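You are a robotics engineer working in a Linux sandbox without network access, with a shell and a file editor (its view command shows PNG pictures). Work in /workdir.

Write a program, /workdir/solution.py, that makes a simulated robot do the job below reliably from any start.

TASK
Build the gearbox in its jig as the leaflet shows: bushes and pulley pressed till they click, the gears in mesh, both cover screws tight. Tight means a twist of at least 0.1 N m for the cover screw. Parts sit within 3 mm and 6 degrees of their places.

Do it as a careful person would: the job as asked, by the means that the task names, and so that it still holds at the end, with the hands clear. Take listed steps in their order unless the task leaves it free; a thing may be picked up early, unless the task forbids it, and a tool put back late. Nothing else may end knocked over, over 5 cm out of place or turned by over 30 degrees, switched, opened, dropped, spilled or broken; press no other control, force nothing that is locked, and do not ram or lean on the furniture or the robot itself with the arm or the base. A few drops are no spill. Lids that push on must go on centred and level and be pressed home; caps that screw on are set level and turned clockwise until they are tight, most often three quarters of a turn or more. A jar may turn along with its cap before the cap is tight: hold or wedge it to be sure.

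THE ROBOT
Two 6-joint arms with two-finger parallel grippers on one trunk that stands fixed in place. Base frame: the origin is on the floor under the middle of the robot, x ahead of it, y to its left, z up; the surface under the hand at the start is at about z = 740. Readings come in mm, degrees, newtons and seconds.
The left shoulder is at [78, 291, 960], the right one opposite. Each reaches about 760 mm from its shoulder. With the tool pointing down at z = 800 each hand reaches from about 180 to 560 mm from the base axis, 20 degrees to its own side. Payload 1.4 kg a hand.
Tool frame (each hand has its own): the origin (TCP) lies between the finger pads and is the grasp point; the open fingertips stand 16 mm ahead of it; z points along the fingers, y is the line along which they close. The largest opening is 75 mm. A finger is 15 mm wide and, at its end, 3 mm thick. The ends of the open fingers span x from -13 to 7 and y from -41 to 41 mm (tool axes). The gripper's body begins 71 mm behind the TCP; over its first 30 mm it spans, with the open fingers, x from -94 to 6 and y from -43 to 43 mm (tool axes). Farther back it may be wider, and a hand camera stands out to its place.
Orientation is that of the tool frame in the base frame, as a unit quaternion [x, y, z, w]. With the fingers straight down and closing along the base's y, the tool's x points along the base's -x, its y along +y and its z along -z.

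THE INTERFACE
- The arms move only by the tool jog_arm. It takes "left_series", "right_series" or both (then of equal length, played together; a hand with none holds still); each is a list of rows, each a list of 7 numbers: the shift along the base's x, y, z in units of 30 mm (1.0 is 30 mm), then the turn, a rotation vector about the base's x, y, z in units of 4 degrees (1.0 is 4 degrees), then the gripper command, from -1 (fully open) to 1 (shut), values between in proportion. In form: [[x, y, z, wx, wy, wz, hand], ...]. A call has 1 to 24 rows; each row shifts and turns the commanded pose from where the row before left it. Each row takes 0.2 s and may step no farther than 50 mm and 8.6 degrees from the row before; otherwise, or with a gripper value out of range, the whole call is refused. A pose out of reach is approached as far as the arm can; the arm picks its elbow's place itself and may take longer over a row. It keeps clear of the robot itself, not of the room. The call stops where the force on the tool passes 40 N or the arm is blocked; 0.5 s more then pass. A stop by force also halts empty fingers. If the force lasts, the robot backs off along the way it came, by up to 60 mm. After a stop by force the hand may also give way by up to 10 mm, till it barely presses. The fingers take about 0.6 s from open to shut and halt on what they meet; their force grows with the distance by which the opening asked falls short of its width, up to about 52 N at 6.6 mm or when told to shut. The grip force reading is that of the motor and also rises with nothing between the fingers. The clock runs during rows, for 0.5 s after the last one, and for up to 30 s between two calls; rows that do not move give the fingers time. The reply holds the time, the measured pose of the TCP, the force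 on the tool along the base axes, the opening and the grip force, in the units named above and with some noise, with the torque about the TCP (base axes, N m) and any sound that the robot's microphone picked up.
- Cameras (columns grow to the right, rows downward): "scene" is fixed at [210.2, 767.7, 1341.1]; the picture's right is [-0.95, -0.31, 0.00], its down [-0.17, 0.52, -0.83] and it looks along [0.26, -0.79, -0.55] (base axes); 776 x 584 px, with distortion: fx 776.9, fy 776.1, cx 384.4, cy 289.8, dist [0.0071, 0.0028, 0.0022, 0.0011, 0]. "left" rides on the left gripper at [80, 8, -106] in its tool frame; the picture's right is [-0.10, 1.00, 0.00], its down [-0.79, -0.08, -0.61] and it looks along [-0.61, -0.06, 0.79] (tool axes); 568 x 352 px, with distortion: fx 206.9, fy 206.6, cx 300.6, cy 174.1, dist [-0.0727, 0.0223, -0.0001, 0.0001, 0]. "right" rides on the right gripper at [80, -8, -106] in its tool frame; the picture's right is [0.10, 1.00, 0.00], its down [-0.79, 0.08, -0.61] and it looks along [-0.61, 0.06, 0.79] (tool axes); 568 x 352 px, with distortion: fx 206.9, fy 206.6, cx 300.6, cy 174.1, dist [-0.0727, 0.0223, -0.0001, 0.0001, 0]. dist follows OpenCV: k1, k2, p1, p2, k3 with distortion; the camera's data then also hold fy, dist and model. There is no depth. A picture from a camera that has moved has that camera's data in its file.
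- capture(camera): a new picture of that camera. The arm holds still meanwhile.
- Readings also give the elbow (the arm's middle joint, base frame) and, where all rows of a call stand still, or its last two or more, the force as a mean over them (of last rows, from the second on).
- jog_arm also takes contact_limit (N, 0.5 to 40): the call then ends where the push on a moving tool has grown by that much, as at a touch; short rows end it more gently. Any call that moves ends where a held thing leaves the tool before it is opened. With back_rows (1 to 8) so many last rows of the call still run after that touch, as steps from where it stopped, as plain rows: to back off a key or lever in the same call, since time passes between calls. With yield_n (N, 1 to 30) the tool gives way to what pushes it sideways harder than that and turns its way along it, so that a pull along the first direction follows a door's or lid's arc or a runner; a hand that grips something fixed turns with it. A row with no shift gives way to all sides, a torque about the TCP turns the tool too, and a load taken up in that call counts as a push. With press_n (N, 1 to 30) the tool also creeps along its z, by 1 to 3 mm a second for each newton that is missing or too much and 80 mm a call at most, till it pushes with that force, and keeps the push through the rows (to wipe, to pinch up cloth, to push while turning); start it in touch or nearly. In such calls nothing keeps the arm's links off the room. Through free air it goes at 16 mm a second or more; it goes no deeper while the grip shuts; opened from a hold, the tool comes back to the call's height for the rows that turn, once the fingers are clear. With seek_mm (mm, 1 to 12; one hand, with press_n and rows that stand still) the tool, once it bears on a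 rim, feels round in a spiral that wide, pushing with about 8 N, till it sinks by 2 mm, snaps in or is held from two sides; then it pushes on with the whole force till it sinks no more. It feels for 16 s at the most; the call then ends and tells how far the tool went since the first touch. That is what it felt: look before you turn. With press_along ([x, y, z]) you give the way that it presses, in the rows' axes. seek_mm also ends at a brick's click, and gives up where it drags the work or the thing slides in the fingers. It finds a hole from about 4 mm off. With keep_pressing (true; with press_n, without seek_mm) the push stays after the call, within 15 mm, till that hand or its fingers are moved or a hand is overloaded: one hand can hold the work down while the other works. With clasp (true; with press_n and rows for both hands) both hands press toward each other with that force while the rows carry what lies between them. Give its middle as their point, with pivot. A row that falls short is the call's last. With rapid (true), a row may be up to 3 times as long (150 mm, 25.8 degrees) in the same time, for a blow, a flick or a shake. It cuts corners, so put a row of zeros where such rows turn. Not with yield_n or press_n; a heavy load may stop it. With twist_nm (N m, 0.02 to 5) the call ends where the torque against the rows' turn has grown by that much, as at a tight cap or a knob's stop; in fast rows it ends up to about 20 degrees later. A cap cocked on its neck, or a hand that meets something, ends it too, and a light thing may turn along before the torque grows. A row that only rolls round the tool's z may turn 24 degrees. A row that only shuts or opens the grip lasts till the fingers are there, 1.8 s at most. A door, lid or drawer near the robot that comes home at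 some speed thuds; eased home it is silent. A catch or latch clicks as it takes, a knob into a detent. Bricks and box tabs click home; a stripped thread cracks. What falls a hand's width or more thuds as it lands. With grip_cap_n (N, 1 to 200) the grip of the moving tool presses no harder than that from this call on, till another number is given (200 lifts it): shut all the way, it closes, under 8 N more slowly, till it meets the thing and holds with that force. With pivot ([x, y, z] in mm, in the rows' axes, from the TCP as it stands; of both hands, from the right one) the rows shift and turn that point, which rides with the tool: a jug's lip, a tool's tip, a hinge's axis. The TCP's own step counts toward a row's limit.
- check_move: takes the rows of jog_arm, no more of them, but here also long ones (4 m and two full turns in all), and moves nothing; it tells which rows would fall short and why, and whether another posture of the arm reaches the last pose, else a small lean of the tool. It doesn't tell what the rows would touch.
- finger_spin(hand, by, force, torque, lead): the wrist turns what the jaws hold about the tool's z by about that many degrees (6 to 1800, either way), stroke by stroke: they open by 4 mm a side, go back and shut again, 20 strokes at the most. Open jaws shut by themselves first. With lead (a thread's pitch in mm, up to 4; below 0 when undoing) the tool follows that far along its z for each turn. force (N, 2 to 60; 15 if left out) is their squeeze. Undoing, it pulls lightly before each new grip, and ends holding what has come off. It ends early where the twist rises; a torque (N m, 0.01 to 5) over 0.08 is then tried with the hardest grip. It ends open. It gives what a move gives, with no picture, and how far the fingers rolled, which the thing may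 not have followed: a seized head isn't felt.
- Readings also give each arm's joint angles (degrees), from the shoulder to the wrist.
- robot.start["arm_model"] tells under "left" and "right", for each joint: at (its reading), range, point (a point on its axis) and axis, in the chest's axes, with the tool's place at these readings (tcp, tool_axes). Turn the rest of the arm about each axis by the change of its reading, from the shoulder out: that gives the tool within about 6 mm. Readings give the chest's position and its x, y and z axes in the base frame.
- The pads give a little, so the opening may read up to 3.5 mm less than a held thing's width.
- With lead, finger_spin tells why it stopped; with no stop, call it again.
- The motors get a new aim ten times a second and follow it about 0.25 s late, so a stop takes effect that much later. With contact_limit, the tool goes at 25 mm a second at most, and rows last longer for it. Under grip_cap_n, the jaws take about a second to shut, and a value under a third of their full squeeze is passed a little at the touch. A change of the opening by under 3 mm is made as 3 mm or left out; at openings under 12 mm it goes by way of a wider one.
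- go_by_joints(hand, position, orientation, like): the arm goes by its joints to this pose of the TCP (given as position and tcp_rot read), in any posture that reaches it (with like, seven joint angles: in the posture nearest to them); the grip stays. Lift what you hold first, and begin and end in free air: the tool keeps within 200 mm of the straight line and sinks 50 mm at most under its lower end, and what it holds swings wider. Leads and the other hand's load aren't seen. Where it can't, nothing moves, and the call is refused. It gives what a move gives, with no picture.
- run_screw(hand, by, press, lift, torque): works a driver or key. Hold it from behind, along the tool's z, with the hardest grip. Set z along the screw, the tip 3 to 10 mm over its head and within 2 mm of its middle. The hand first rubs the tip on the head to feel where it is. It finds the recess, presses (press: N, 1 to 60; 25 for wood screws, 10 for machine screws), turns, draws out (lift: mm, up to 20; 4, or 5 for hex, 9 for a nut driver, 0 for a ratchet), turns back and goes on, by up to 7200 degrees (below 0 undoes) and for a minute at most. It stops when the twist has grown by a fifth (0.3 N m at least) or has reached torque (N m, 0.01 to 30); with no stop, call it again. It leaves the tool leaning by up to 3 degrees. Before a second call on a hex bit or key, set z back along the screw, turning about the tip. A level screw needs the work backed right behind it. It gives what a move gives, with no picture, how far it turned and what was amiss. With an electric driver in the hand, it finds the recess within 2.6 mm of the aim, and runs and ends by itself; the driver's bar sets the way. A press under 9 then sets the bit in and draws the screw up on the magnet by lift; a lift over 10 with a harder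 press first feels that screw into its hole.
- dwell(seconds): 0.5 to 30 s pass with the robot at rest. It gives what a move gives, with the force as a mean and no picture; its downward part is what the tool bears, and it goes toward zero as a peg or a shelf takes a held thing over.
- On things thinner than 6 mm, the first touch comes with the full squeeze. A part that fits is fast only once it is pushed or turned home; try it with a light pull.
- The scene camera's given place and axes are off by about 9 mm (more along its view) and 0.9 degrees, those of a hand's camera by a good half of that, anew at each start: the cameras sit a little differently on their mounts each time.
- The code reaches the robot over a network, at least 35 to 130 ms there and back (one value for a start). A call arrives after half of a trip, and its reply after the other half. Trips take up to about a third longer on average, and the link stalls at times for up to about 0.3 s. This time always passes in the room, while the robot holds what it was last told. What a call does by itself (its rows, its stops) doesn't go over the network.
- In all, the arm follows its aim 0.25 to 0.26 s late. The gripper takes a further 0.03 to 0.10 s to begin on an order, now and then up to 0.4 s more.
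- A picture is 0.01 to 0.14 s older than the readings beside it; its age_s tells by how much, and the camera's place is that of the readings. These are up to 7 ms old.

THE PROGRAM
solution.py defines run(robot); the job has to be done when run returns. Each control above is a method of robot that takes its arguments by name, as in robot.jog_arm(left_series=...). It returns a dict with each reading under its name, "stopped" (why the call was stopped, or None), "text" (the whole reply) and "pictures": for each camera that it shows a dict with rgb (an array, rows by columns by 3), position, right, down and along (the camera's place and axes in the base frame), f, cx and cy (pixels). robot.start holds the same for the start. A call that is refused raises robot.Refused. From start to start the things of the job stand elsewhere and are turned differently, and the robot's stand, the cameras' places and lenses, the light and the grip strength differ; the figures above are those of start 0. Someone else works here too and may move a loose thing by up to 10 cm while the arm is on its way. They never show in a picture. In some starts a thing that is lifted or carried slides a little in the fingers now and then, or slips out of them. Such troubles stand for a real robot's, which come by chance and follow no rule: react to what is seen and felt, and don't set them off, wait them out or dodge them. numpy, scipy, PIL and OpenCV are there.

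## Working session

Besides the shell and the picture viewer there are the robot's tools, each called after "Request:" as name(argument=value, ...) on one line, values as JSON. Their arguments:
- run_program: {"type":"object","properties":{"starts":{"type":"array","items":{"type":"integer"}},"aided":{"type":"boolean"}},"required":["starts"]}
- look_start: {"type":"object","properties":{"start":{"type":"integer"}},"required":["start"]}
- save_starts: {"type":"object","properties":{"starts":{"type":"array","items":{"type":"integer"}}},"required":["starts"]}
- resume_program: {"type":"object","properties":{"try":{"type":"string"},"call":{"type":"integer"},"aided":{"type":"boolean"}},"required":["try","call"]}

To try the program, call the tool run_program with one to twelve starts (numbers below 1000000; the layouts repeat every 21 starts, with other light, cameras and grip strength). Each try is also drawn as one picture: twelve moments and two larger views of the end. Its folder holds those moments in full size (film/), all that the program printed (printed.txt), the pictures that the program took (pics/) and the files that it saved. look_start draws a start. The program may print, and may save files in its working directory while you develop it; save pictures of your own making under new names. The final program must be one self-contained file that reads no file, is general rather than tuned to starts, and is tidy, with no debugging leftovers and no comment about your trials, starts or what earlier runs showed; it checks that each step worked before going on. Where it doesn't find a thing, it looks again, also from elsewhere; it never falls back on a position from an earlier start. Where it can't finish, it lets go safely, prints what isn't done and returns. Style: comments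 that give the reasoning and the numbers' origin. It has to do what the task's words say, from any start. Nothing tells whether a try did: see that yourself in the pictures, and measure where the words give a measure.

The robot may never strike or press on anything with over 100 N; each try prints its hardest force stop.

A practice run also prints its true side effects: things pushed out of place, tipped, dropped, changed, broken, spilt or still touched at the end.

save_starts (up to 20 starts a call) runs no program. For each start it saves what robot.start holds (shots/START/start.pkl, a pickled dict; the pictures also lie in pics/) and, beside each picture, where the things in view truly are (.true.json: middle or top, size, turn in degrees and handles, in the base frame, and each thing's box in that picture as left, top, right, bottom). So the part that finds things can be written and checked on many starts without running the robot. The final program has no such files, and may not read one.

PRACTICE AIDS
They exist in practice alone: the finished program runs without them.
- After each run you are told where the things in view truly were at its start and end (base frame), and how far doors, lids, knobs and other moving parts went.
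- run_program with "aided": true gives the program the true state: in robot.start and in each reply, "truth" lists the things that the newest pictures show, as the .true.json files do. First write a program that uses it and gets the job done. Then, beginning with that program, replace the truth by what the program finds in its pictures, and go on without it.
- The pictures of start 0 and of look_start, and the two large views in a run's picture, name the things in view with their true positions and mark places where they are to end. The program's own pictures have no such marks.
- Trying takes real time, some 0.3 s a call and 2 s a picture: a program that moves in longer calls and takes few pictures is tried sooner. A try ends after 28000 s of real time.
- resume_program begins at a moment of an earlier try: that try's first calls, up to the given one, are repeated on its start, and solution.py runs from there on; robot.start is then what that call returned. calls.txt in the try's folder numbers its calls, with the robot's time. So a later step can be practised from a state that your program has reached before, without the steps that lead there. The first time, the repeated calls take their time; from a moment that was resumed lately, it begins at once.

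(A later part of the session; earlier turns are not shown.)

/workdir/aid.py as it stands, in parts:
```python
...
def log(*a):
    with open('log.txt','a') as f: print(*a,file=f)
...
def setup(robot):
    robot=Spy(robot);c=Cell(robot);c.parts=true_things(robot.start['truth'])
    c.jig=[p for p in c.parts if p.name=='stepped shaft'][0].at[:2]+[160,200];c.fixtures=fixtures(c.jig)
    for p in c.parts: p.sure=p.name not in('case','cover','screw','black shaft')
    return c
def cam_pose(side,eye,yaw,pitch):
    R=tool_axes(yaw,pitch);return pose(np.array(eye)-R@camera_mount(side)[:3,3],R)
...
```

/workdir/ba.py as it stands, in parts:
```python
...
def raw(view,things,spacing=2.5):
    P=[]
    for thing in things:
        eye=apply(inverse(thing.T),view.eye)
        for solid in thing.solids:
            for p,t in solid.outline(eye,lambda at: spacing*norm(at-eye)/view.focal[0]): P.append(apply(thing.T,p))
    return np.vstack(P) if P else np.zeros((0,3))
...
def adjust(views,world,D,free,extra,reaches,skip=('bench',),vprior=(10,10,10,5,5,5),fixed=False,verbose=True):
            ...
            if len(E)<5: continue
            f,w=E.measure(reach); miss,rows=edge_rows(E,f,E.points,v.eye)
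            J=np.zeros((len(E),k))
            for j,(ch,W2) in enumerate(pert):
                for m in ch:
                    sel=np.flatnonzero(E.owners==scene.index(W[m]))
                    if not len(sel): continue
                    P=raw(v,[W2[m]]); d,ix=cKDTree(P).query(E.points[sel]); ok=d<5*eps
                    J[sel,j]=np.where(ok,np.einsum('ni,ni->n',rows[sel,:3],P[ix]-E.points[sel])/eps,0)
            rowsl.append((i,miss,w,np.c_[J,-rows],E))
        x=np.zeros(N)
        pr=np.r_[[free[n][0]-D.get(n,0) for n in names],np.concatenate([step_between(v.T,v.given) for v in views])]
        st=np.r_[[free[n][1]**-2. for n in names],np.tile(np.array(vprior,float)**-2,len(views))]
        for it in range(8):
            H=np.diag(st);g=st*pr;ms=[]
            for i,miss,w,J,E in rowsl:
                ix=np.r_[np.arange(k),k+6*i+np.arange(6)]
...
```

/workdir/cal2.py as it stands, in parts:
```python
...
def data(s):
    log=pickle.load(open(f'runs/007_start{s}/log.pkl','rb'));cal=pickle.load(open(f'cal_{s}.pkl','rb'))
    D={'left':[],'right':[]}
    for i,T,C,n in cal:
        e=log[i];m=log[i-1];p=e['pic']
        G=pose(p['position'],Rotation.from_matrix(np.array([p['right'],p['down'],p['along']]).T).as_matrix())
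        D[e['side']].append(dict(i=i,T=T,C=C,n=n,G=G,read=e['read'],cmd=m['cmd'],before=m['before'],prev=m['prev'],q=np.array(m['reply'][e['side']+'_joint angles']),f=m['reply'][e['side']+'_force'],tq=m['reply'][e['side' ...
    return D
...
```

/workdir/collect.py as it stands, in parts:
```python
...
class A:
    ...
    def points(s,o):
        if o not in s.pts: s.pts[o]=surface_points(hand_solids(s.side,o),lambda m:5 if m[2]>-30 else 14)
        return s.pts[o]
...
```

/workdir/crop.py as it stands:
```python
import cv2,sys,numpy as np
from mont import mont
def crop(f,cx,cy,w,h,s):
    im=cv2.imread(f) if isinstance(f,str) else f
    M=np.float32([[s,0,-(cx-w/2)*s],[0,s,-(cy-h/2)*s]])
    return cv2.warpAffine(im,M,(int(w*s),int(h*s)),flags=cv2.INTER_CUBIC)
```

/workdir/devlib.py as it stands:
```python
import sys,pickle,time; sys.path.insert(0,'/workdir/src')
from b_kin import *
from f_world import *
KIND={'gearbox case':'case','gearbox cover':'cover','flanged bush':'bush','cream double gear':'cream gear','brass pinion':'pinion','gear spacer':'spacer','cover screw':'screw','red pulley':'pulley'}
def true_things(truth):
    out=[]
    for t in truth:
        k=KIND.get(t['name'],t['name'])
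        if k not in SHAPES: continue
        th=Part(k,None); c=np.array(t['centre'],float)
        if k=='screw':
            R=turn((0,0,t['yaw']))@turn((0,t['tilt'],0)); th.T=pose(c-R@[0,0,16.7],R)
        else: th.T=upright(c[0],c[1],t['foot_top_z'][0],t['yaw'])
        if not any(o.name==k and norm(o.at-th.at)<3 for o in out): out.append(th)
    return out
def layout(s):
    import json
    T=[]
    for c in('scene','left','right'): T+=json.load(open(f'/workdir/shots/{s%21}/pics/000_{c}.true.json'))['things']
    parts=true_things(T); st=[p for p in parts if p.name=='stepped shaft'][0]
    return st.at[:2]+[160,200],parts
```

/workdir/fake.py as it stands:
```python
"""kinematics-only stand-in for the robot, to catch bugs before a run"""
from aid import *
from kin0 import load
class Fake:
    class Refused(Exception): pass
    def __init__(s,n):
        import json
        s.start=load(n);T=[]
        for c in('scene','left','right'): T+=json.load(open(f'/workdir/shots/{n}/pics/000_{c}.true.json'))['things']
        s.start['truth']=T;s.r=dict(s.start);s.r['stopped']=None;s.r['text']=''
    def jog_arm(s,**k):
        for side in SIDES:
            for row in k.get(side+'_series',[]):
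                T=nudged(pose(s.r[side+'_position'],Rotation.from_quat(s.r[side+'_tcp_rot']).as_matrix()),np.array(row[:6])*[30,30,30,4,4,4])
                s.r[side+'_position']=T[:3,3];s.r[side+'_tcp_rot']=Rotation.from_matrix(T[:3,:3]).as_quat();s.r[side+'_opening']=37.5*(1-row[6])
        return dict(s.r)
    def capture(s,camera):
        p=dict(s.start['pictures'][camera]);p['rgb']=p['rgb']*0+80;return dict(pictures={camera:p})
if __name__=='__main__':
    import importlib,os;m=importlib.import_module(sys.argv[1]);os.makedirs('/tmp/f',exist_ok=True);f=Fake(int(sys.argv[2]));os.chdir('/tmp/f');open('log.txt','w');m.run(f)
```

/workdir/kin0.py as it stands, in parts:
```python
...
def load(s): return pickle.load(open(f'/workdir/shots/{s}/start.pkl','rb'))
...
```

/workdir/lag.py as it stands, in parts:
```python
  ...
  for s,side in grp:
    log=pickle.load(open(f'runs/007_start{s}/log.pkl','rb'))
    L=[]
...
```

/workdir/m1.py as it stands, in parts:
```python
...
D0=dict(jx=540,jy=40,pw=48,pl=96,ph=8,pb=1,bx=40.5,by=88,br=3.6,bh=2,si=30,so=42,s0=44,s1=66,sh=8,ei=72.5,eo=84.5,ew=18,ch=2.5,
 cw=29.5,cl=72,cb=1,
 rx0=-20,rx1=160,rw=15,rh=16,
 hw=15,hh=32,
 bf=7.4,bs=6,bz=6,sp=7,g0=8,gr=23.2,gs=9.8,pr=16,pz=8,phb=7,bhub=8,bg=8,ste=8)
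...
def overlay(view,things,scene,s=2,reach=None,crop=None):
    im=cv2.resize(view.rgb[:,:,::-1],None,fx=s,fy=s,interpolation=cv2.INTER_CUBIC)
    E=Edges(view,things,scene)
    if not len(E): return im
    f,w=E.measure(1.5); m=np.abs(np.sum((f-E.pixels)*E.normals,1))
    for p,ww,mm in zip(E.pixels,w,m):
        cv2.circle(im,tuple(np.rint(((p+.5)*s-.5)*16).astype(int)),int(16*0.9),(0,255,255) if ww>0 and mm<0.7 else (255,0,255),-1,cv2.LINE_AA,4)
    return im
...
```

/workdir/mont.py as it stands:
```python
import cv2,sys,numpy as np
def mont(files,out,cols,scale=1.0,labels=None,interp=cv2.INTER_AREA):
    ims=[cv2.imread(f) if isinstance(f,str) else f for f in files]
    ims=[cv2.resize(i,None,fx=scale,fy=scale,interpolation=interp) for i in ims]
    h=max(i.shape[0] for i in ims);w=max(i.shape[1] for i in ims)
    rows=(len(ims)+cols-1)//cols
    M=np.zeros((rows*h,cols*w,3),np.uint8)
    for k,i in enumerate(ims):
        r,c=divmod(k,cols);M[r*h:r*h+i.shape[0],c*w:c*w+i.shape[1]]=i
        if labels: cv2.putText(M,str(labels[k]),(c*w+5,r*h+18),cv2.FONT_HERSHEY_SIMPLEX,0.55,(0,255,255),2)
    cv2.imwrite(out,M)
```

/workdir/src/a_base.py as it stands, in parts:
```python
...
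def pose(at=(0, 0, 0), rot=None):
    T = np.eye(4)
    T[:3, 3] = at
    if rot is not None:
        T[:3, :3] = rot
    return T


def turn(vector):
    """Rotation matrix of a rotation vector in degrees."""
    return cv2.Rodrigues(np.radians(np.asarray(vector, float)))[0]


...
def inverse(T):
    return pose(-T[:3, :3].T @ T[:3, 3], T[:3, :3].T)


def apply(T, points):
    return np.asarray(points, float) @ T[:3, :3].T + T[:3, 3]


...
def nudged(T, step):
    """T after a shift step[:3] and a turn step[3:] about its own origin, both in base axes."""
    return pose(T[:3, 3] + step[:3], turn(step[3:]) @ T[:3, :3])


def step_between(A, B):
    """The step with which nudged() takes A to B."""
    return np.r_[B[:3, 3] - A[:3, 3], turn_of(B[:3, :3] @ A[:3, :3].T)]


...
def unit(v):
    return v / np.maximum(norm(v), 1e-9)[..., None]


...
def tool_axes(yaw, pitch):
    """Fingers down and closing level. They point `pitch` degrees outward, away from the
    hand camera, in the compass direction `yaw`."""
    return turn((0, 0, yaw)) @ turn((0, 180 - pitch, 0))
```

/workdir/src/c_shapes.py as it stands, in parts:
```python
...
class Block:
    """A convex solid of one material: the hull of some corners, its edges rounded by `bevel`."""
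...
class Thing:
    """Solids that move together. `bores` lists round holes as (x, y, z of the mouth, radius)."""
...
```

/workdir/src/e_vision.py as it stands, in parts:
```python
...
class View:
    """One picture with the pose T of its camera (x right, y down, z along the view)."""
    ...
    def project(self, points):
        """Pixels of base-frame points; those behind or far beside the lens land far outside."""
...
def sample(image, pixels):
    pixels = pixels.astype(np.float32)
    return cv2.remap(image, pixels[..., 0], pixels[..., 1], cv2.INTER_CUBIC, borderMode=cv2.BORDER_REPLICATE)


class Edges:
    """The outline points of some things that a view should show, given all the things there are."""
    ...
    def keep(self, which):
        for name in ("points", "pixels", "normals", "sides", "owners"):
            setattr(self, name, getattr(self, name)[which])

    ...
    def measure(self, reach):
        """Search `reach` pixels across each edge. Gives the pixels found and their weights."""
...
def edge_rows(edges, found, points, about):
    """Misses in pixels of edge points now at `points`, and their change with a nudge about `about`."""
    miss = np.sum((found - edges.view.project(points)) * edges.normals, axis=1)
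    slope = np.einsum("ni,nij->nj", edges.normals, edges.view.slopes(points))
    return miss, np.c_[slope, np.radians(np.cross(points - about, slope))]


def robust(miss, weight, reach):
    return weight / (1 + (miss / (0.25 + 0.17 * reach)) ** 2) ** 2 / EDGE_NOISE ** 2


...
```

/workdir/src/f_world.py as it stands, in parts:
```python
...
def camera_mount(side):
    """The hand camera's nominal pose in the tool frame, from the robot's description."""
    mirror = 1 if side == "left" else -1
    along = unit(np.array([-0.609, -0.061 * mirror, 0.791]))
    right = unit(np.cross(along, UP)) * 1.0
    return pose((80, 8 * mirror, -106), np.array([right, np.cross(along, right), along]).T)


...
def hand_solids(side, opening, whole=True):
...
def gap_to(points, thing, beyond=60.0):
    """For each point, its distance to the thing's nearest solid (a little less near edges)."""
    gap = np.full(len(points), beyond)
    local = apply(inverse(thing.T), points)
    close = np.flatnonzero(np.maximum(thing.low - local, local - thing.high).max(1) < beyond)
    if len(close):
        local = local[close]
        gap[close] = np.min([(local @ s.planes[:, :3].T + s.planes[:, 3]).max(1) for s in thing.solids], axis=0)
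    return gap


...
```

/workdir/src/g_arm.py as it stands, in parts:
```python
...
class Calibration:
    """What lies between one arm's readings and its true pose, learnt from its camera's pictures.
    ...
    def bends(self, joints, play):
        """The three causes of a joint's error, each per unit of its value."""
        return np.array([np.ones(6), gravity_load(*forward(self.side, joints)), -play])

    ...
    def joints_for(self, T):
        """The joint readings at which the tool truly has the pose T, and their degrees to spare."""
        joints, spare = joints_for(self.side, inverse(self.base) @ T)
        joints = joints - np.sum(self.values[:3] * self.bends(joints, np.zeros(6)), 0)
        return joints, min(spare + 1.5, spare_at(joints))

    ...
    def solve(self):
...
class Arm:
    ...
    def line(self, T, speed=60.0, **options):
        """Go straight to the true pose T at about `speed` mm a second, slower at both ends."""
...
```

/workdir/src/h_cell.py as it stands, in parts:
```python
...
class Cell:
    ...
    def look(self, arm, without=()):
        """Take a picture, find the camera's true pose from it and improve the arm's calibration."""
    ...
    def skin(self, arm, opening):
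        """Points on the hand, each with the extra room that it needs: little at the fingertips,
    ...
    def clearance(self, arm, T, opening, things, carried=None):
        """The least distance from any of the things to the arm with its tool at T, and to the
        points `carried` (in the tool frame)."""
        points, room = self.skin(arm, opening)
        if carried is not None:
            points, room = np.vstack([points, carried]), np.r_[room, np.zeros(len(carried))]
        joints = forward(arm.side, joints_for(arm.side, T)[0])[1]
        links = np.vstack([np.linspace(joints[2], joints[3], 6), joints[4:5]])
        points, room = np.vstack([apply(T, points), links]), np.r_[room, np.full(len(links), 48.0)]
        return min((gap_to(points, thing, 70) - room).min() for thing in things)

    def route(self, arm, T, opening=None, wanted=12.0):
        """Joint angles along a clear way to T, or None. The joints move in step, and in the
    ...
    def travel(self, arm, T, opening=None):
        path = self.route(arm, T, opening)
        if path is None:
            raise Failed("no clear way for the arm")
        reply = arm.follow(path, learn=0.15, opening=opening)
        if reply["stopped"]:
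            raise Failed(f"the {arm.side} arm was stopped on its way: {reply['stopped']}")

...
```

```bash
cd /workdir; python - <<'E'
s=open('/workdir/src/f_world.py').read()
s=s.replace('''    gap = np.full(len(points), beyond)
''','''    gap = np.zeros(len(points)) + beyond
''').replace("(a little less near edges).","(a little less near edges),\n    or `beyond` where it is farther than that.").replace('''np.min([(local @ s.planes[:, :3].T + s.planes[:, 3]).max(1) for s in thing.solids], axis=0)''','''np.min([gap[close]] + [(local @ s.planes[:, :3].T + s.planes[:, 3]).max(1) for s in thing.solids], axis=0)''')
open('/workdir/src/f_world.py','w').write(s)
s=open('/workdir/src/h_cell.py').read().replace("gap_to(points, thing, 70)","gap_to(points, thing, room + 30)");open('/workdir/src/h_cell.py','w').write(s)
E
time python fake.py ex3 0; grep -v '^ *\[' /tmp/f/log.txt | cut -c1-100
```

```text
left cal 14 0 [0. 0. 0. 0. 0. 0.] 0.71
left cal 25 0 [0. 0. 0. 0. 0. 0.] 0.67
left cal 25 0 [0. 0. 0. 0. 0. 0.] 0.62
left cal 0 0 [0. 0. 0. 0. 0. 0.] 0.60
left cal 40 0 [0. 0. 0. 0. 0. 0.] 0.73
skip 40
left cal 26 0 [0. 0. 0. 0. 0. 0.] 0.67
right cal 22 0 [0. 0. 0. 0. 0. 0.] 0.59
right cal 25 0 [0. 0. 0. 0. 0. 0.] 0.58
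right cal 33 0 [0. 0. 0. 0. 0. 0.] 0.69
skip -100
right cal 40 0 [0. 0. 0. 0. 0. 0.] 0.53
skip 40
right cal 34 0 [0. 0. 0. 0. 0. 0.] 0.55
no 0 90
no 0 60
no 0 120
no 0 90
no -35 90
no -35 60
no -35 120
no -35 90
no -20 90
no -20 60
no -20 120
no -20 90
no 25 90
no 25 60
no 25 120
no 25 90
real	0m14.189s
user	0m13.514s
sys	0m0.645s
```

```bash
cd /workdir; python - <<'E'
s=open('/workdir/ex3.py').read()
a=s.index('    tip=');b=s.index('            try:')
s=s[:a]+'''    tip=np.array([450,c.jig[1]-30,850.]);rng=np.random.default_rng(0)
    for yl,pl,o in[(-10,15,0),(-30,20,40),(10,25,0),(-5,10,60)]:
        TL=pose(tip+[0,o/2,0],tool_axes(yl,pl));c.travel(L,TL,o);vl=c.look(L);H=Thing('h',hand_solids('left',o),L.T)
        for yr,el in[(90,15),(65,25),(115,20),(90,40)]:
            for k in range(1500):
                y,e=np.radians([yr+yl+rng.normal(0,8),el+rng.normal(0,6)]);look=np.array([np.cos(y)*np.cos(e),np.sin(y)*np.cos(e),-np.sin(e)])
                T=cam_pose('right',tip+[0,0,10]-(75+k/20)*look,np.degrees(y)+rng.uniform(-45,45),rng.uniform(10,70))
                l=apply(inverse(T@camera_mount('right')),tip)
                if abs(l[0]/l[2])>0.8 or not -0.45<l[1]/l[2]<(-0.15 if abs(l[0]/l[2])<0.45 else 0.3): continue
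                if joints_for('right',T)[1]>5 and c.clearance(R,T,0,c.things+[H])>14: break
            else: log('no',yl,yr);continue
'''+s[b:]
open('/workdir/ex3.py','w').write(s)
E
time python fake.py ex3 0; grep -v '^ *\[' /tmp/f/log.txt | cut -c1-100 | tail -16
```

```text
no -10 90
no -10 65
no -10 115
no -10 90
no -30 90
no -30 65
no -30 115
no -30 90
no 10 90
no 10 65
no 10 115
no 10 90
no -5 90
no -5 65
no -5 115
no -5 90
real	0m47.056s
user	0m46.460s
sys	0m0.691s
```

```bash
cd /workdir; cat > t.py <<'E'
from aid import *
print(camera_mount('right'), camera_mount('left'))
T=cam_pose('right',[450,-100,870],80,40);print(T,apply(inverse(T@camera_mount('right')),[450,10,850]),joints_for('right',T))
E
python t.py
```

```text
[[   0.1    -0.79   -0.61   80.  ]
 [   1.      0.08    0.06   -8.  ]
 [  -0.     -0.61    0.79 -106.  ]
 [   0.      0.      0.      1.  ]] [[  -0.1    -0.79   -0.61   80.  ]
 [   1.     -0.08   -0.06    8.  ]
 [   0.     -0.61    0.79 -106.  ]
 [   0.      0.      0.      1.  ]]
[[ -0.13  -0.98   0.11 464.59]
 [ -0.75   0.17   0.63  28.84]
 [ -0.64   0.    -0.77 840.22]
 [  0.     0.     0.     1.  ]] [ 12.02   4.71 111.06] (array([33.24, 42.36, 83.53, 24.22, 27.92, 39.17]), np.float64(60.07809165686734))
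```

```bash
cd /workdir; cat > t.py <<'E'
from fake import *
c=setup(Fake(0));R=c.arms['right'];rng=np.random.default_rng(0);tip=np.array([450,10,850.])
H=Thing('h',hand_solids('left',0),pose(tip,tool_axes(-10,15)))
for k in range(0,1500,30):
    y,e=np.radians([80+rng.normal(0,8),20+rng.normal(0,6)]);look=np.array([np.cos(y)*np.cos(e),np.sin(y)*np.cos(e),-np.sin(e)])
    T=cam_pose('right',tip+[0,0,10]-(75+k/20)*look,np.degrees(y)+rng.uniform(-45,45),rng.uniform(10,70))
    l=apply(inverse(T@camera_mount('right')),tip)
    if abs(l[0]/l[2])>0.8 or not -0.45<l[1]/l[2]<(-0.15 if abs(l[0]/l[2])<0.45 else 0.3): continue
    print(k,joints_for('right',T)[1],c.clearance(R,T,0,c.things),c.clearance(R,T,0,[H]))
E
python t.py
```

```text
0 -8.685245101944096 22.021495244063317 -52.224983388288706
210 50.24703963660764 29.999999999999996 -48.01175787301943
270 41.651790996864776 29.999999999999996 -22.034444017219684
300 42.917091357399805 29.999999999999996 -61.56055580746761
330 67.41359555722754 29.999999999999996 -34.98672168459731
360 31.11853124025945 29.999999999999996 -34.29902798137411
450 69.0039346487684 29.999999999999996 -25.117488190783988
840 52.79630183008979 29.999999999999996 -21.801732815359163
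870 38.83179245977456 29.999999999999996 -18.548337801839658
930 42.21324398490046 29.999999999999996 -11.178097115734282
1020 64.8185978774651 29.999999999999996 -33.33055371389165
1050 59.94415905251916 29.999999999999996 -30.637950884171573
1080 38.56924641640577 29.999999999999996 -20.3170841263169
1170 56.9026269023315 29.999999999999996 -22.02971996219651
1380 27.37559740280784 29.999999999999996 -8.899299393015443
1410 59.62847047315405 29.999999999999996 -32.31489105564585
1470 44.648791122323196 29.999999999999996 -33.591041487738934
```

```bash
cd /workdir; cat >> t.py <<'E'
P,room=c.skin(R,0);print(len(P),P.min(0),P.max(0))
g=gap_to(apply(T,P),H,60)-room;i=g.argmin();print(P[i],g[i],apply(inverse(H.T)@T,P[i]))
E
python t.py | tail -2
```

```text
1737 [ -94.  -45. -195.] [109.46  45.    16.  ]
[ -61.39  -27.7  -101.  ] -33.591041487738934 [ -40.11   -1.45 -143.  ]
```

```bash
cd /workdir; python - <<'E'
s=open('/workdir/ex3.py').read()
a=s.index('    tip=');b=s.index('            try:')
s=s[:a]+'''    tip=np.array([430,c.jig[1]-40,850.]);rng=np.random.default_rng(0)
    for roll,o in[(90,0),(-90,0),(60,40),(-60,60)]:
        for k in range(200):
            R0=tool_axes(rng.uniform(-85,-50),rng.uniform(60,90))@turn((0,0,roll));TL=pose(tip,R0)
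            if joints_for('left',TL)[1]>4 and c.clearance(L,TL,75,c.things)>15 and c.route(L,TL,75) is not None: break
        else: log('noL',roll);continue
        c.travel(L,TL,o);H=Thing('h',hand_solids('left',o),L.T);vl=None
        for yr in range(3):
            for k in range(3000):
                Rr=tool_axes(rng.uniform(-20,60),rng.uniform(-35,30));C=Rr@camera_mount('right')[:3,:3]
                look=C@unit(np.array([rng.uniform(-.6,.6),rng.uniform(-.5,-.2),1]))
                if abs(look@R0[:,1])<0.85: continue
                T=pose(tip-(65+k/40)*look-Rr@camera_mount('right')[:3,3],Rr)
                if joints_for('right',T)[1]>5 and c.clearance(R,T,0,c.things+[H])>12: break
            else: log('no',roll,yr);continue
            yl=(roll,k)
'''+s[b:]
s=s.replace(',vl.T','')
open('/workdir/ex3.py','w').write(s)
E
time python fake.py ex3 0; grep -v '^ *\[' /tmp/f/log.txt | cut -c1-100 | tail -12
```

```text
side (90, 74) 0 0 [0. 0. 0. 0. 0. 0.]
side (90, 1) 1 0 [0. 0. 0. 0. 0. 0.]
side (90, 35) 2 0 [0. 0. 0. 0. 0. 0.]
side (-90, 387) 0 0 [0. 0. 0. 0. 0. 0.]
side (-90, 471) 1 0 [0. 0. 0. 0. 0. 0.]
side (-90, 110) 2 0 [0. 0. 0. 0. 0. 0.]
no 60 0
no 60 1
no 60 2
side (-60, 85) 0 0 [0. 0. 0. 0. 0. 0.]
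side (-60, 112) 1 0 [0. 0. 0. 0. 0. 0.]
side (-60, 31) 2 0 [0. 0. 0. 0. 0. 0.]
real	0m21.089s
user	0m20.262s
sys	0m0.775s
```

Request:
run_program(starts=[0], aided=true)

```text
start 0: the program ran to its end; ended at 122 s after 54 calls; force stops 0; side effects: none; picture: runs/010_start0/film.png
truly, at the start (base frame, mm): gearbox case middle [391.0, 157.0, 753.0], turned -94.0 degrees; stepped shaft middle [380.0, -160.0, 774.0], turned -90.0 degrees; short shaft middle [415.0, -160.0, 767.0], turned -90.0 degrees; black shaft middle [450.0, -160.0, 777.0], turned -90.0 degrees; brass pinion middle [394.0, -211.0, 753.0], turned 7.0 degrees; cream double gear middle [415.0, 25.0, 753.0], turned 174.0 degrees; gear spacer middle [403.0, -34.0, 744.0], turned 98.0 degrees; blue gear middle [612.0, -216.0, 748.0], turned -130.0 degrees; gearbox cover middle [556.0, 287.0, 751.0], turned 40.0 degrees; flanged bush middle [338.0, -68.0, 747.0], turned -143.0 degrees; flanged bush middle [347.0, 279.0, 747.0], turned 52.0 degrees; flanged bush middle [534.0, -105.0, 747.0], turned -109.0 degrees; cover screw middle [457.0, 132.0, 744.0], turned 156.0 degrees; cover screw middle [626.0, 36.0, 744.0], turned -154.0 degrees; red pulley middle [584.0, 177.0, 747.0], turned 82.0 degrees; long socket screw middle [384.0, -272.0, 806.0], turned -90.0 degrees
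truly, at the end (base frame, mm): gearbox case middle [391.0, 157.0, 753.0], turned -94.0 degrees; stepped shaft middle [380.0, -160.0, 774.0], turned -90.0 degrees; short shaft middle [415.0, -160.0, 767.0], turned -90.0 degrees; black shaft middle [450.0, -160.0, 777.0], turned -90.0 degrees; brass pinion middle [394.0, -211.0, 753.0], turned 7.0 degrees; cream double gear middle [415.0, 25.0, 753.0], turned 174.0 degrees; gear spacer middle [403.0, -34.0, 744.0], turned 98.0 degrees; blue gear middle [612.0, -216.0, 748.0], turned -130.0 degrees; gearbox cover middle [556.0, 287.0, 751.0], turned 40.0 degrees; flanged bush middle [338.0, -68.0, 747.0], turned -143.0 degrees; flanged bush middle [347.0, 279.0, 747.0], turned 52.0 degrees; flanged bush middle [534.0, -105.0, 747.0], turned -109.0 degrees; cover screw middle [457.0, 132.0, 744.0], turned 156.0 degrees; cover screw middle [626.0, 36.0, 744.0], turned -154.0 degrees; red pulley middle [584.0, 177.0, 747.0], turned 82.0 degrees; red cross screwdriver middle [599.0, -110.0, 797.0], turned -90.0 degrees
```

```bash
cd /workdir; cat runs/010_start0/log.txt | cut -c1-120
```

```text
left cal 14 643 [ 5.58  0.1  -0.42 -0.52  3.62  1.99] 0.82
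left cal 25 563 [-4.32 -0.1  -0.16  0.2   0.22  0.07] 0.34
left cal 25 610 [ 2.43 -0.88 -0.76  0.01  0.12 -0.08] 0.25
left cal 0 563 [-0.15  1.07 -0.19 -0.01  0.09  0.08] 0.26
left cal 40 740 [-0.28  0.19 -0.37 -0.17 -0.04 -0.01] 0.26
skip 40
left cal 18 660 [-0.89  0.63 -0.16 -0.04  0.14 -0.05] 0.27
[[ 0.38  0.13  0.25  3.03 -1.48  1.97]
 [ 0.    0.04  0.05  0.35  0.92  0.  ]
 [ 0.11  0.02  0.   -0.02  0.06  0.02]
 [13.19  2.45 -1.26  0.19 -0.94  0.16]
 [-1.98 -3.9   5.58  0.37  0.02  0.05]]
right cal 22 515 [-2.76 -6.32  3.06  2.07 -0.36  0.71] 0.61
right cal 25 424 [ 1.25 -0.31 -1.27  0.17  0.14 -0.04] 0.33
right cal 33 630 [ 0.76  1.16 -0.37  0.14  0.2  -0.11] 0.25
skip -100
right cal 40 491 [ 0.46  0.17 -0.07 -0.06 -0.01  0.17] 0.24
skip 40
right cal 34 470 [ 0.94 -0.99  0.77  0.01 -0.12 -0.07] 0.25
[[-0.52  0.55  0.11 -1.07  1.99  0.69]
 [ 0.    0.03  0.02  0.36  0.88  0.  ]
 [ 0.12  0.02 -0.   -0.    0.07  0.02]
 [-5.75 -0.68  0.37  0.01 -1.09 -0.2 ]
 [ 2.51 -1.41 -3.84 -0.03 -0.13  0.02]]
side (90, 74) 0 523 [-0.48 -0.36 -0.51 -0.09  0.08  0.02]
side (90, 1) 1 553 [-0.41  0.41 -0.09 -0.11 -0.01  0.08]
side (90, 35) 2 409 [-0.12 -0.26 -0.34 -0.03  0.08 -0.  ]
side (-90, 387) 0 498 [ 0.67  0.48  0.53 -0.   -0.04  0.02]
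side (-90, 471) 1 504 [ 0.16  0.44  0.57 -0.02 -0.01  0.02]
side (-90, 110) 2 465 [-0.17  0.42 -0.41  0.03  0.09  0.05]
no 60 0
no 60 1
no 60 2
side (-60, 85) 0 402 [-0.95  1.1  -0.14  0.01  0.11  0.12]
side (-60, 112) 1 395 [0.09 0.33 0.43 0.   0.   0.05]
side (-60, 120) 2 432 [-0.03  0.32  0.07 -0.02 -0.    0.01]
```

```bash
cd /workdir; cat > fing.py <<'E'
from aid import *
from crop import *
def draw(im,v,P,off,s,col,closed=False):
    p=(v.project(P)-off+.5)*s-.5;cv2.polylines(im,[np.rint(p*16).astype(np.int32)],closed,col,1,16,4)
def zoom(v,c,w,h,s,gamma=.6):
    off=np.rint(np.array(c)-[w/2,h/2]);im=(255*(v.rgb[:,:,::-1]/255.)**gamma).astype(np.uint8)
    M=np.float32([[s,0,(.5-off[0])*s-.5],[0,s,(.5-off[1])*s-.5]]);return cv2.warpAffine(im,M,(int(w*s),int(h*s)),flags=cv2.INTER_CUBIC),off
if __name__=='__main__':
  K=pickle.load(open('runs/010_start0/log.pkl','rb'));ims=[]
  for k in [k for k in K if 'other' in k][:8]:
    v=View(k['pic'],'right');v.T=k['T'];T,o=k['other']
    near=np.sign(apply(inverse(T),v.eye)[1]);y=near*o/2
    s=3;im,off=zoom(v,v.project(apply(T,[-10,y,-15]))[0],160,160,s)
    for g in range(-30,11,10): draw(im,v,apply(T,[[g,y,z] for z in range(-50,21,10)]),off,s,(0,255,255) if g==0 else (255,200,0))
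    for g in range(-50,21,10): draw(im,v,apply(T,[[x,y,g] for x in range(-30,11,10)]),off,s,(0,255,255) if g==0 else (255,200,0))
    ims.append(im)
  mont(ims,'v/a.png',4)
E
python fing.py
```

```text
(no output)
```

View /workdir/v/a.png

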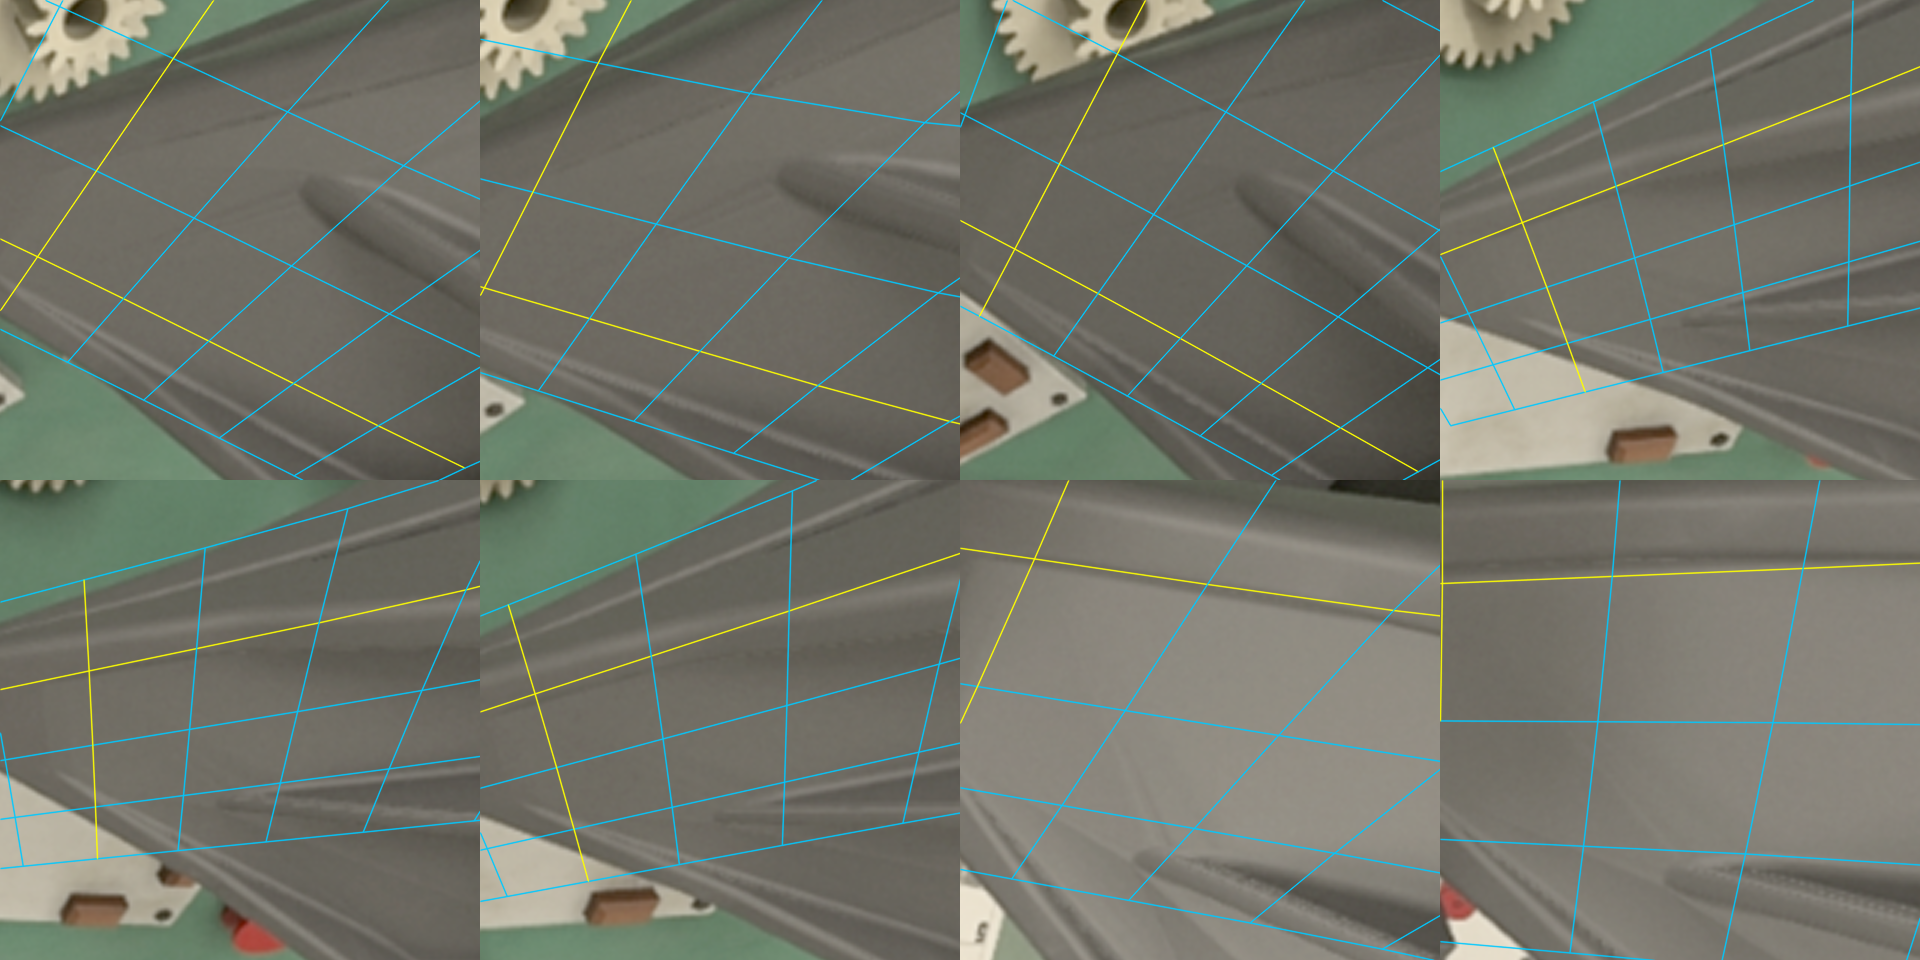

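```bash
cd /workdir; cat > t.py <<'E'
from fing import *
K=pickle.load(open('runs/010_start0/log.pkl','rb'));ims=[];s=7
for k in [k for k in K if 'other' in k]:
    v=View(k['pic'],'right');v.T=k['T'];T,o=k['other']
    e=apply(inverse(T),v.eye);y=np.sign(e[1])*o/2;print(e,o)
    z,x=np.meshgrid(np.arange(-45,25,1/s),np.arange(20,-40,-1/s))
    px=v.project(apply(T,np.c_[x.ravel(),np.full(x.size,y),z.ravel()])).reshape(*x.shape,2)
    im=sample((255*(v.rgb[:,:,::-1]/255.)**.6).astype(np.uint8),px)
    for g in range(-40,21,10):
        cv2.line(im,((g+45)*s,0),((g+45)*s,999),(0,255,255) if g==0 else(255,200,0));cv2.line(im,(0,(20-g)*s),(999,(20-g)*s),(0,255,255) if g==0 else(255,200,0))
    ims.append(im)
mont([ims[i] for i in(0,2,3,4,6,8)],'v/a.png',3)
E
python t.py
```

```text
[-34.37  63.56  11.59] 0.0
[-37.14  57.61   8.54] 0.0
[-37.63  59.97  -0.64] 0.0
[ 41.73 -68.65  -6.48] 0.0
[ 42.58 -65.85   2.94] 0.0
[ 39.76 -57.1   -3.02] 0.0
[ 16.31 -66.65  15.85] 60.1
[ 11.21 -72.23   5.15] 60.1
[ 16.7  -66.5   16.11] 60.1
```

View /workdir/v/a.png

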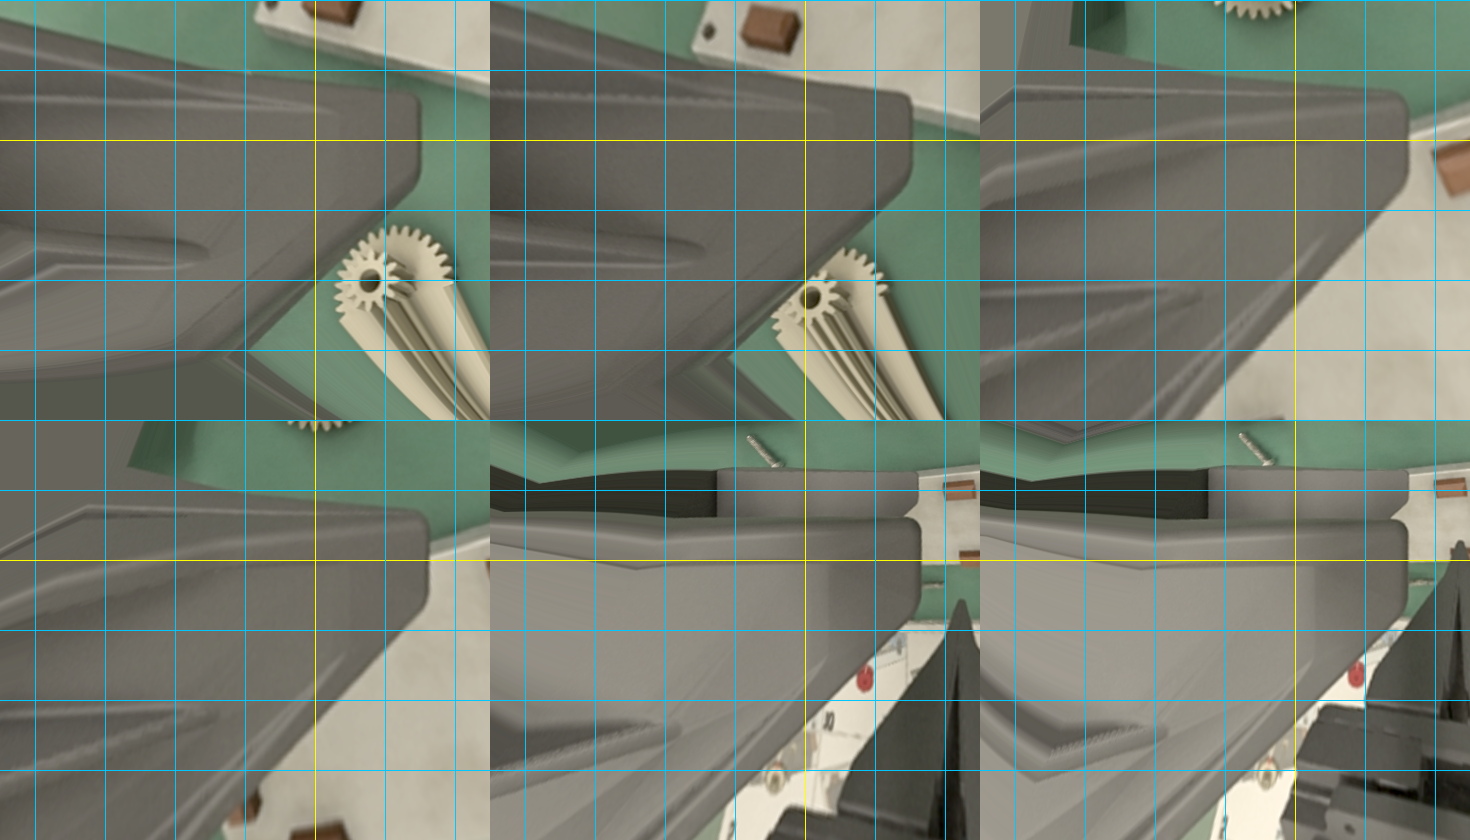

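```bash
cd /workdir
cat > fit_finger.py <<'E'
from fing import *
from ba import raw
from scipy.spatial import cKDTree
import cal3,cal2,io,contextlib
from m1 import overlay
def fsol(D,o):
    secs=[(16,D['f0'],D['b0'],D['t0'],1.5,D['i0']),(13.5,D['f1'],D['b1'],D['t1'],2,D['i1']),(D['z2'],7.2,D['b2'],D['t2'],2.5,D['i2']),(-34,7.5,D['b3'],D['t3'],3,D['i3'])]
    S=[]
    for sign in(-1,1):
        rings=[[(x,sign*(o/2+y),z) for x,y in((f,i),(f,t),(b,i),(b,i+tb))] for z,f,b,t,tb,i in secs]
        S+=[Block(a+b,BLACK) for a,b in zip(rings,rings[1:])]
    return Thing('f',S,pose())
D=dict(f0=5,b0=-5.5,t0=2.2,f1=6.7,b1=-8.7,t1=3,z2=-4,b2=-26,t2=7.5,b3=-56,t3=24,i0=0,i1=0,i2=.3,i3=1)
sig=dict(f0=.7,b0=.7,t0=1,f1=.3,b1=.3,t1=1,z2=3,b2=.7,t2=2,b3=2,t3=4,i0=.3,i1=.2,i2=.5,i3=1);D0=dict(D)
G=[]
for s in(0,1,19,5):
    logg=pickle.load(open(f'runs/007_start{s}/log.pkl','rb'));dat=cal2.data(s)
    for side in SIDES:
        C=Calibration(side)
        for d in dat[side]:
            if d['n']>200:
                q=joints_for(side,d['read'])[0];C.sightings.append((q,C.bends(q,np.clip((q-joints_for(side,d['before'])[0])/.15,-1,1)),d['T'],np.linalg.inv(d['C']+C.SCATTER),np.zeros(6)))
        for _ in range(5): C.solve()
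        V=[]
        for o in(75,40,0):
            c=[e for e in logg if e['kind']=='cap' and e['side']==side and abs(e['opening']-o)<3]
            sc=lambda e:(e['pic']['rgb'][135:215,210:390].max(-1)>1.8*e['pic']['rgb'][300:,250:350].mean()).mean()
            for e in sorted(c,key=sc)[-2:]: V.append((View(e['pic'],side),e['opening'],o))
        G.append(dict(s=s,side=side,prior=C.mount,T=C.mount,P=np.linalg.inv(C.covariance[24:,24:]),V=V,sd=np.sqrt(np.diag(C.covariance))[24:]))
names=list(D);k=len(names)
for it,reach in enumerate([7,4,2.5,2.5,1.5,1.5]):
    N=k+6*len(G);H=np.zeros((N,N));g=np.zeros(N);ms=[]
    H[:k,:k]=np.diag([sig[n]**-2. for n in names]);g[:k]=H[:k,:k]@[D0[n]-D[n] for n in names]
    F={o:(fsol(D,o),[fsol({**D,n:D[n]+.01},o) for n in names]) for o in(75,40,0)}
    for i,gr in enumerate(G):
        ix=np.r_[np.arange(k),k+6*i+np.arange(6)];H[np.ix_(ix[k:],ix[k:])]+=gr['P'];g[ix[k:]]+=gr['P']@step_between(gr['T'],gr['prior'])
        for v,oo,o in gr['V']:
            v.T=gr['T'];f,pert=F[o];E=Edges(v,[f],[f]);E.keep((E.points[:,2]>-26));fo,w=E.measure(reach);miss,rows=edge_rows(E,fo,E.points,v.eye);J=np.zeros((len(E),k))
            for j,p in enumerate(pert):
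                P=raw(v,[p]);d,n=cKDTree(P).query(E.points);J[:,j]=np.where(d<.05,np.einsum('ni,ni->n',rows[:,:3],P[n]-E.points)/.01,0)
            J=np.c_[J,-rows];ww=robust(miss,w,reach)/4;H[np.ix_(ix,ix)]+=(J.T*ww)@J;g[ix]+=(J.T*ww)@miss;ms.append(np.abs(miss[w>0]))
    x=np.linalg.solve(H,g)
    for j,n in enumerate(names): D[n]+=x[j]
    for i,gr in enumerate(G): gr['T']=nudged(gr['T'],x[k+6*i:k+6*i+6])
    print(reach,np.median(np.concatenate(ms)))
print({n:round(float(D[n]),2) for n in D})
for gr in G: print(gr['s'],gr['side'],step_between(camera_mount(gr['side']),gr['T']),step_between(gr['prior'],gr['T']),gr['sd'][:3],[v[1] for v in gr['V']])
ims=[]
for gr in G[0:8:3]:
    for v,oo,o in gr['V'][::2]:
        v.T=gr['T'];f=fsol(D,o);ims.append(overlay(v,[f],[f],3)[390:700,630:1200])
mont(ims,'v/a.png',3);pickle.dump(G,open('fingers.pkl','wb'))
E
python fit_finger.py
```

```text
7 1.969462864100933
4 0.5935622304677766
2.5 0.4030404239892841
2.5 0.3715398684144018
1.5 0.33239953964948654
1.5 0.33371882140635795
{'f0': 4.58, 'b0': -5.38, 't0': 2.35, 'f1': 6.91, 'b1': -8.43, 't1': 2.14, 'z2': -5.89, 'b2': -24.1, 't2': 5.31, 'b3': -51.51, 't3': 26.02, 'i0': 0.34, 'i1': 0.09, 'i2': 0.52, 'i3': 2.77}
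0 left [-2.29 -4.2   4.32  0.33  0.11  0.  ] [-0.42  0.11 -0.52 -0.01  0.   -0.06] [0.29 0.94 0.48] [75.0, 75.0, 40.0, 40.0, 0.0, 0.0]
0 right [ 2.22 -0.52 -5.84  0.12 -0.    0.2 ] [-0.1   0.49 -0.17 -0.    0.    0.19] [0.22 0.96 0.4 ] [75.0, 75.0, 40.0, 40.0, 0.0, 0.0]
1 left [-4.05 -5.97  6.8   0.3  -0.   -0.01] [-0.05 -0.16 -0.12  0.    0.   -0.02] [0.23 0.92 0.45] [74.7, 74.7, 39.7, 39.7, 0.0, 0.0]
1 right [-3.99 -1.09 -5.64 -0.02 -0.03  0.2 ] [-0.21  0.37 -0.32 -0.    0.    0.17] [0.28 0.93 0.47] [74.7, 75.0, 39.7, 39.7, 0.0, 0.0]
19 left [-1.68  1.56  1.87  0.19 -0.29 -0.17] [-0.11 -0.45 -0.15  0.    0.   -0.16] [0.24 0.95 0.49] [74.5, 75.0, 40.0, 40.0, 0.0, 0.0]
19 right [-5.24 -2.99 -0.15  0.27 -0.12 -0.08] [-0.01 -0.38  0.05  0.   -0.   -0.16] [0.22 0.91 0.45] [74.8, 74.8, 39.6, 40.0, 0.0, 0.0]
5 left [ 0.66  2.75 -3.97  0.12 -0.08 -0.08] [ 0.1   0.05  0.24 -0.   -0.   -0.01] [0.24 0.95 0.42] [74.8, 75.0, 39.8, 40.0, 0.0, 0.0]
5 right [ 0.65  5.12 -8.64 -0.5   0.42  0.19] [ 0.2   0.66  0.32 -0.   -0.    0.33] [0.25 0.96 0.45] [74.8, 75.0, 40.0, 40.0, 0.0, 0.0]
```

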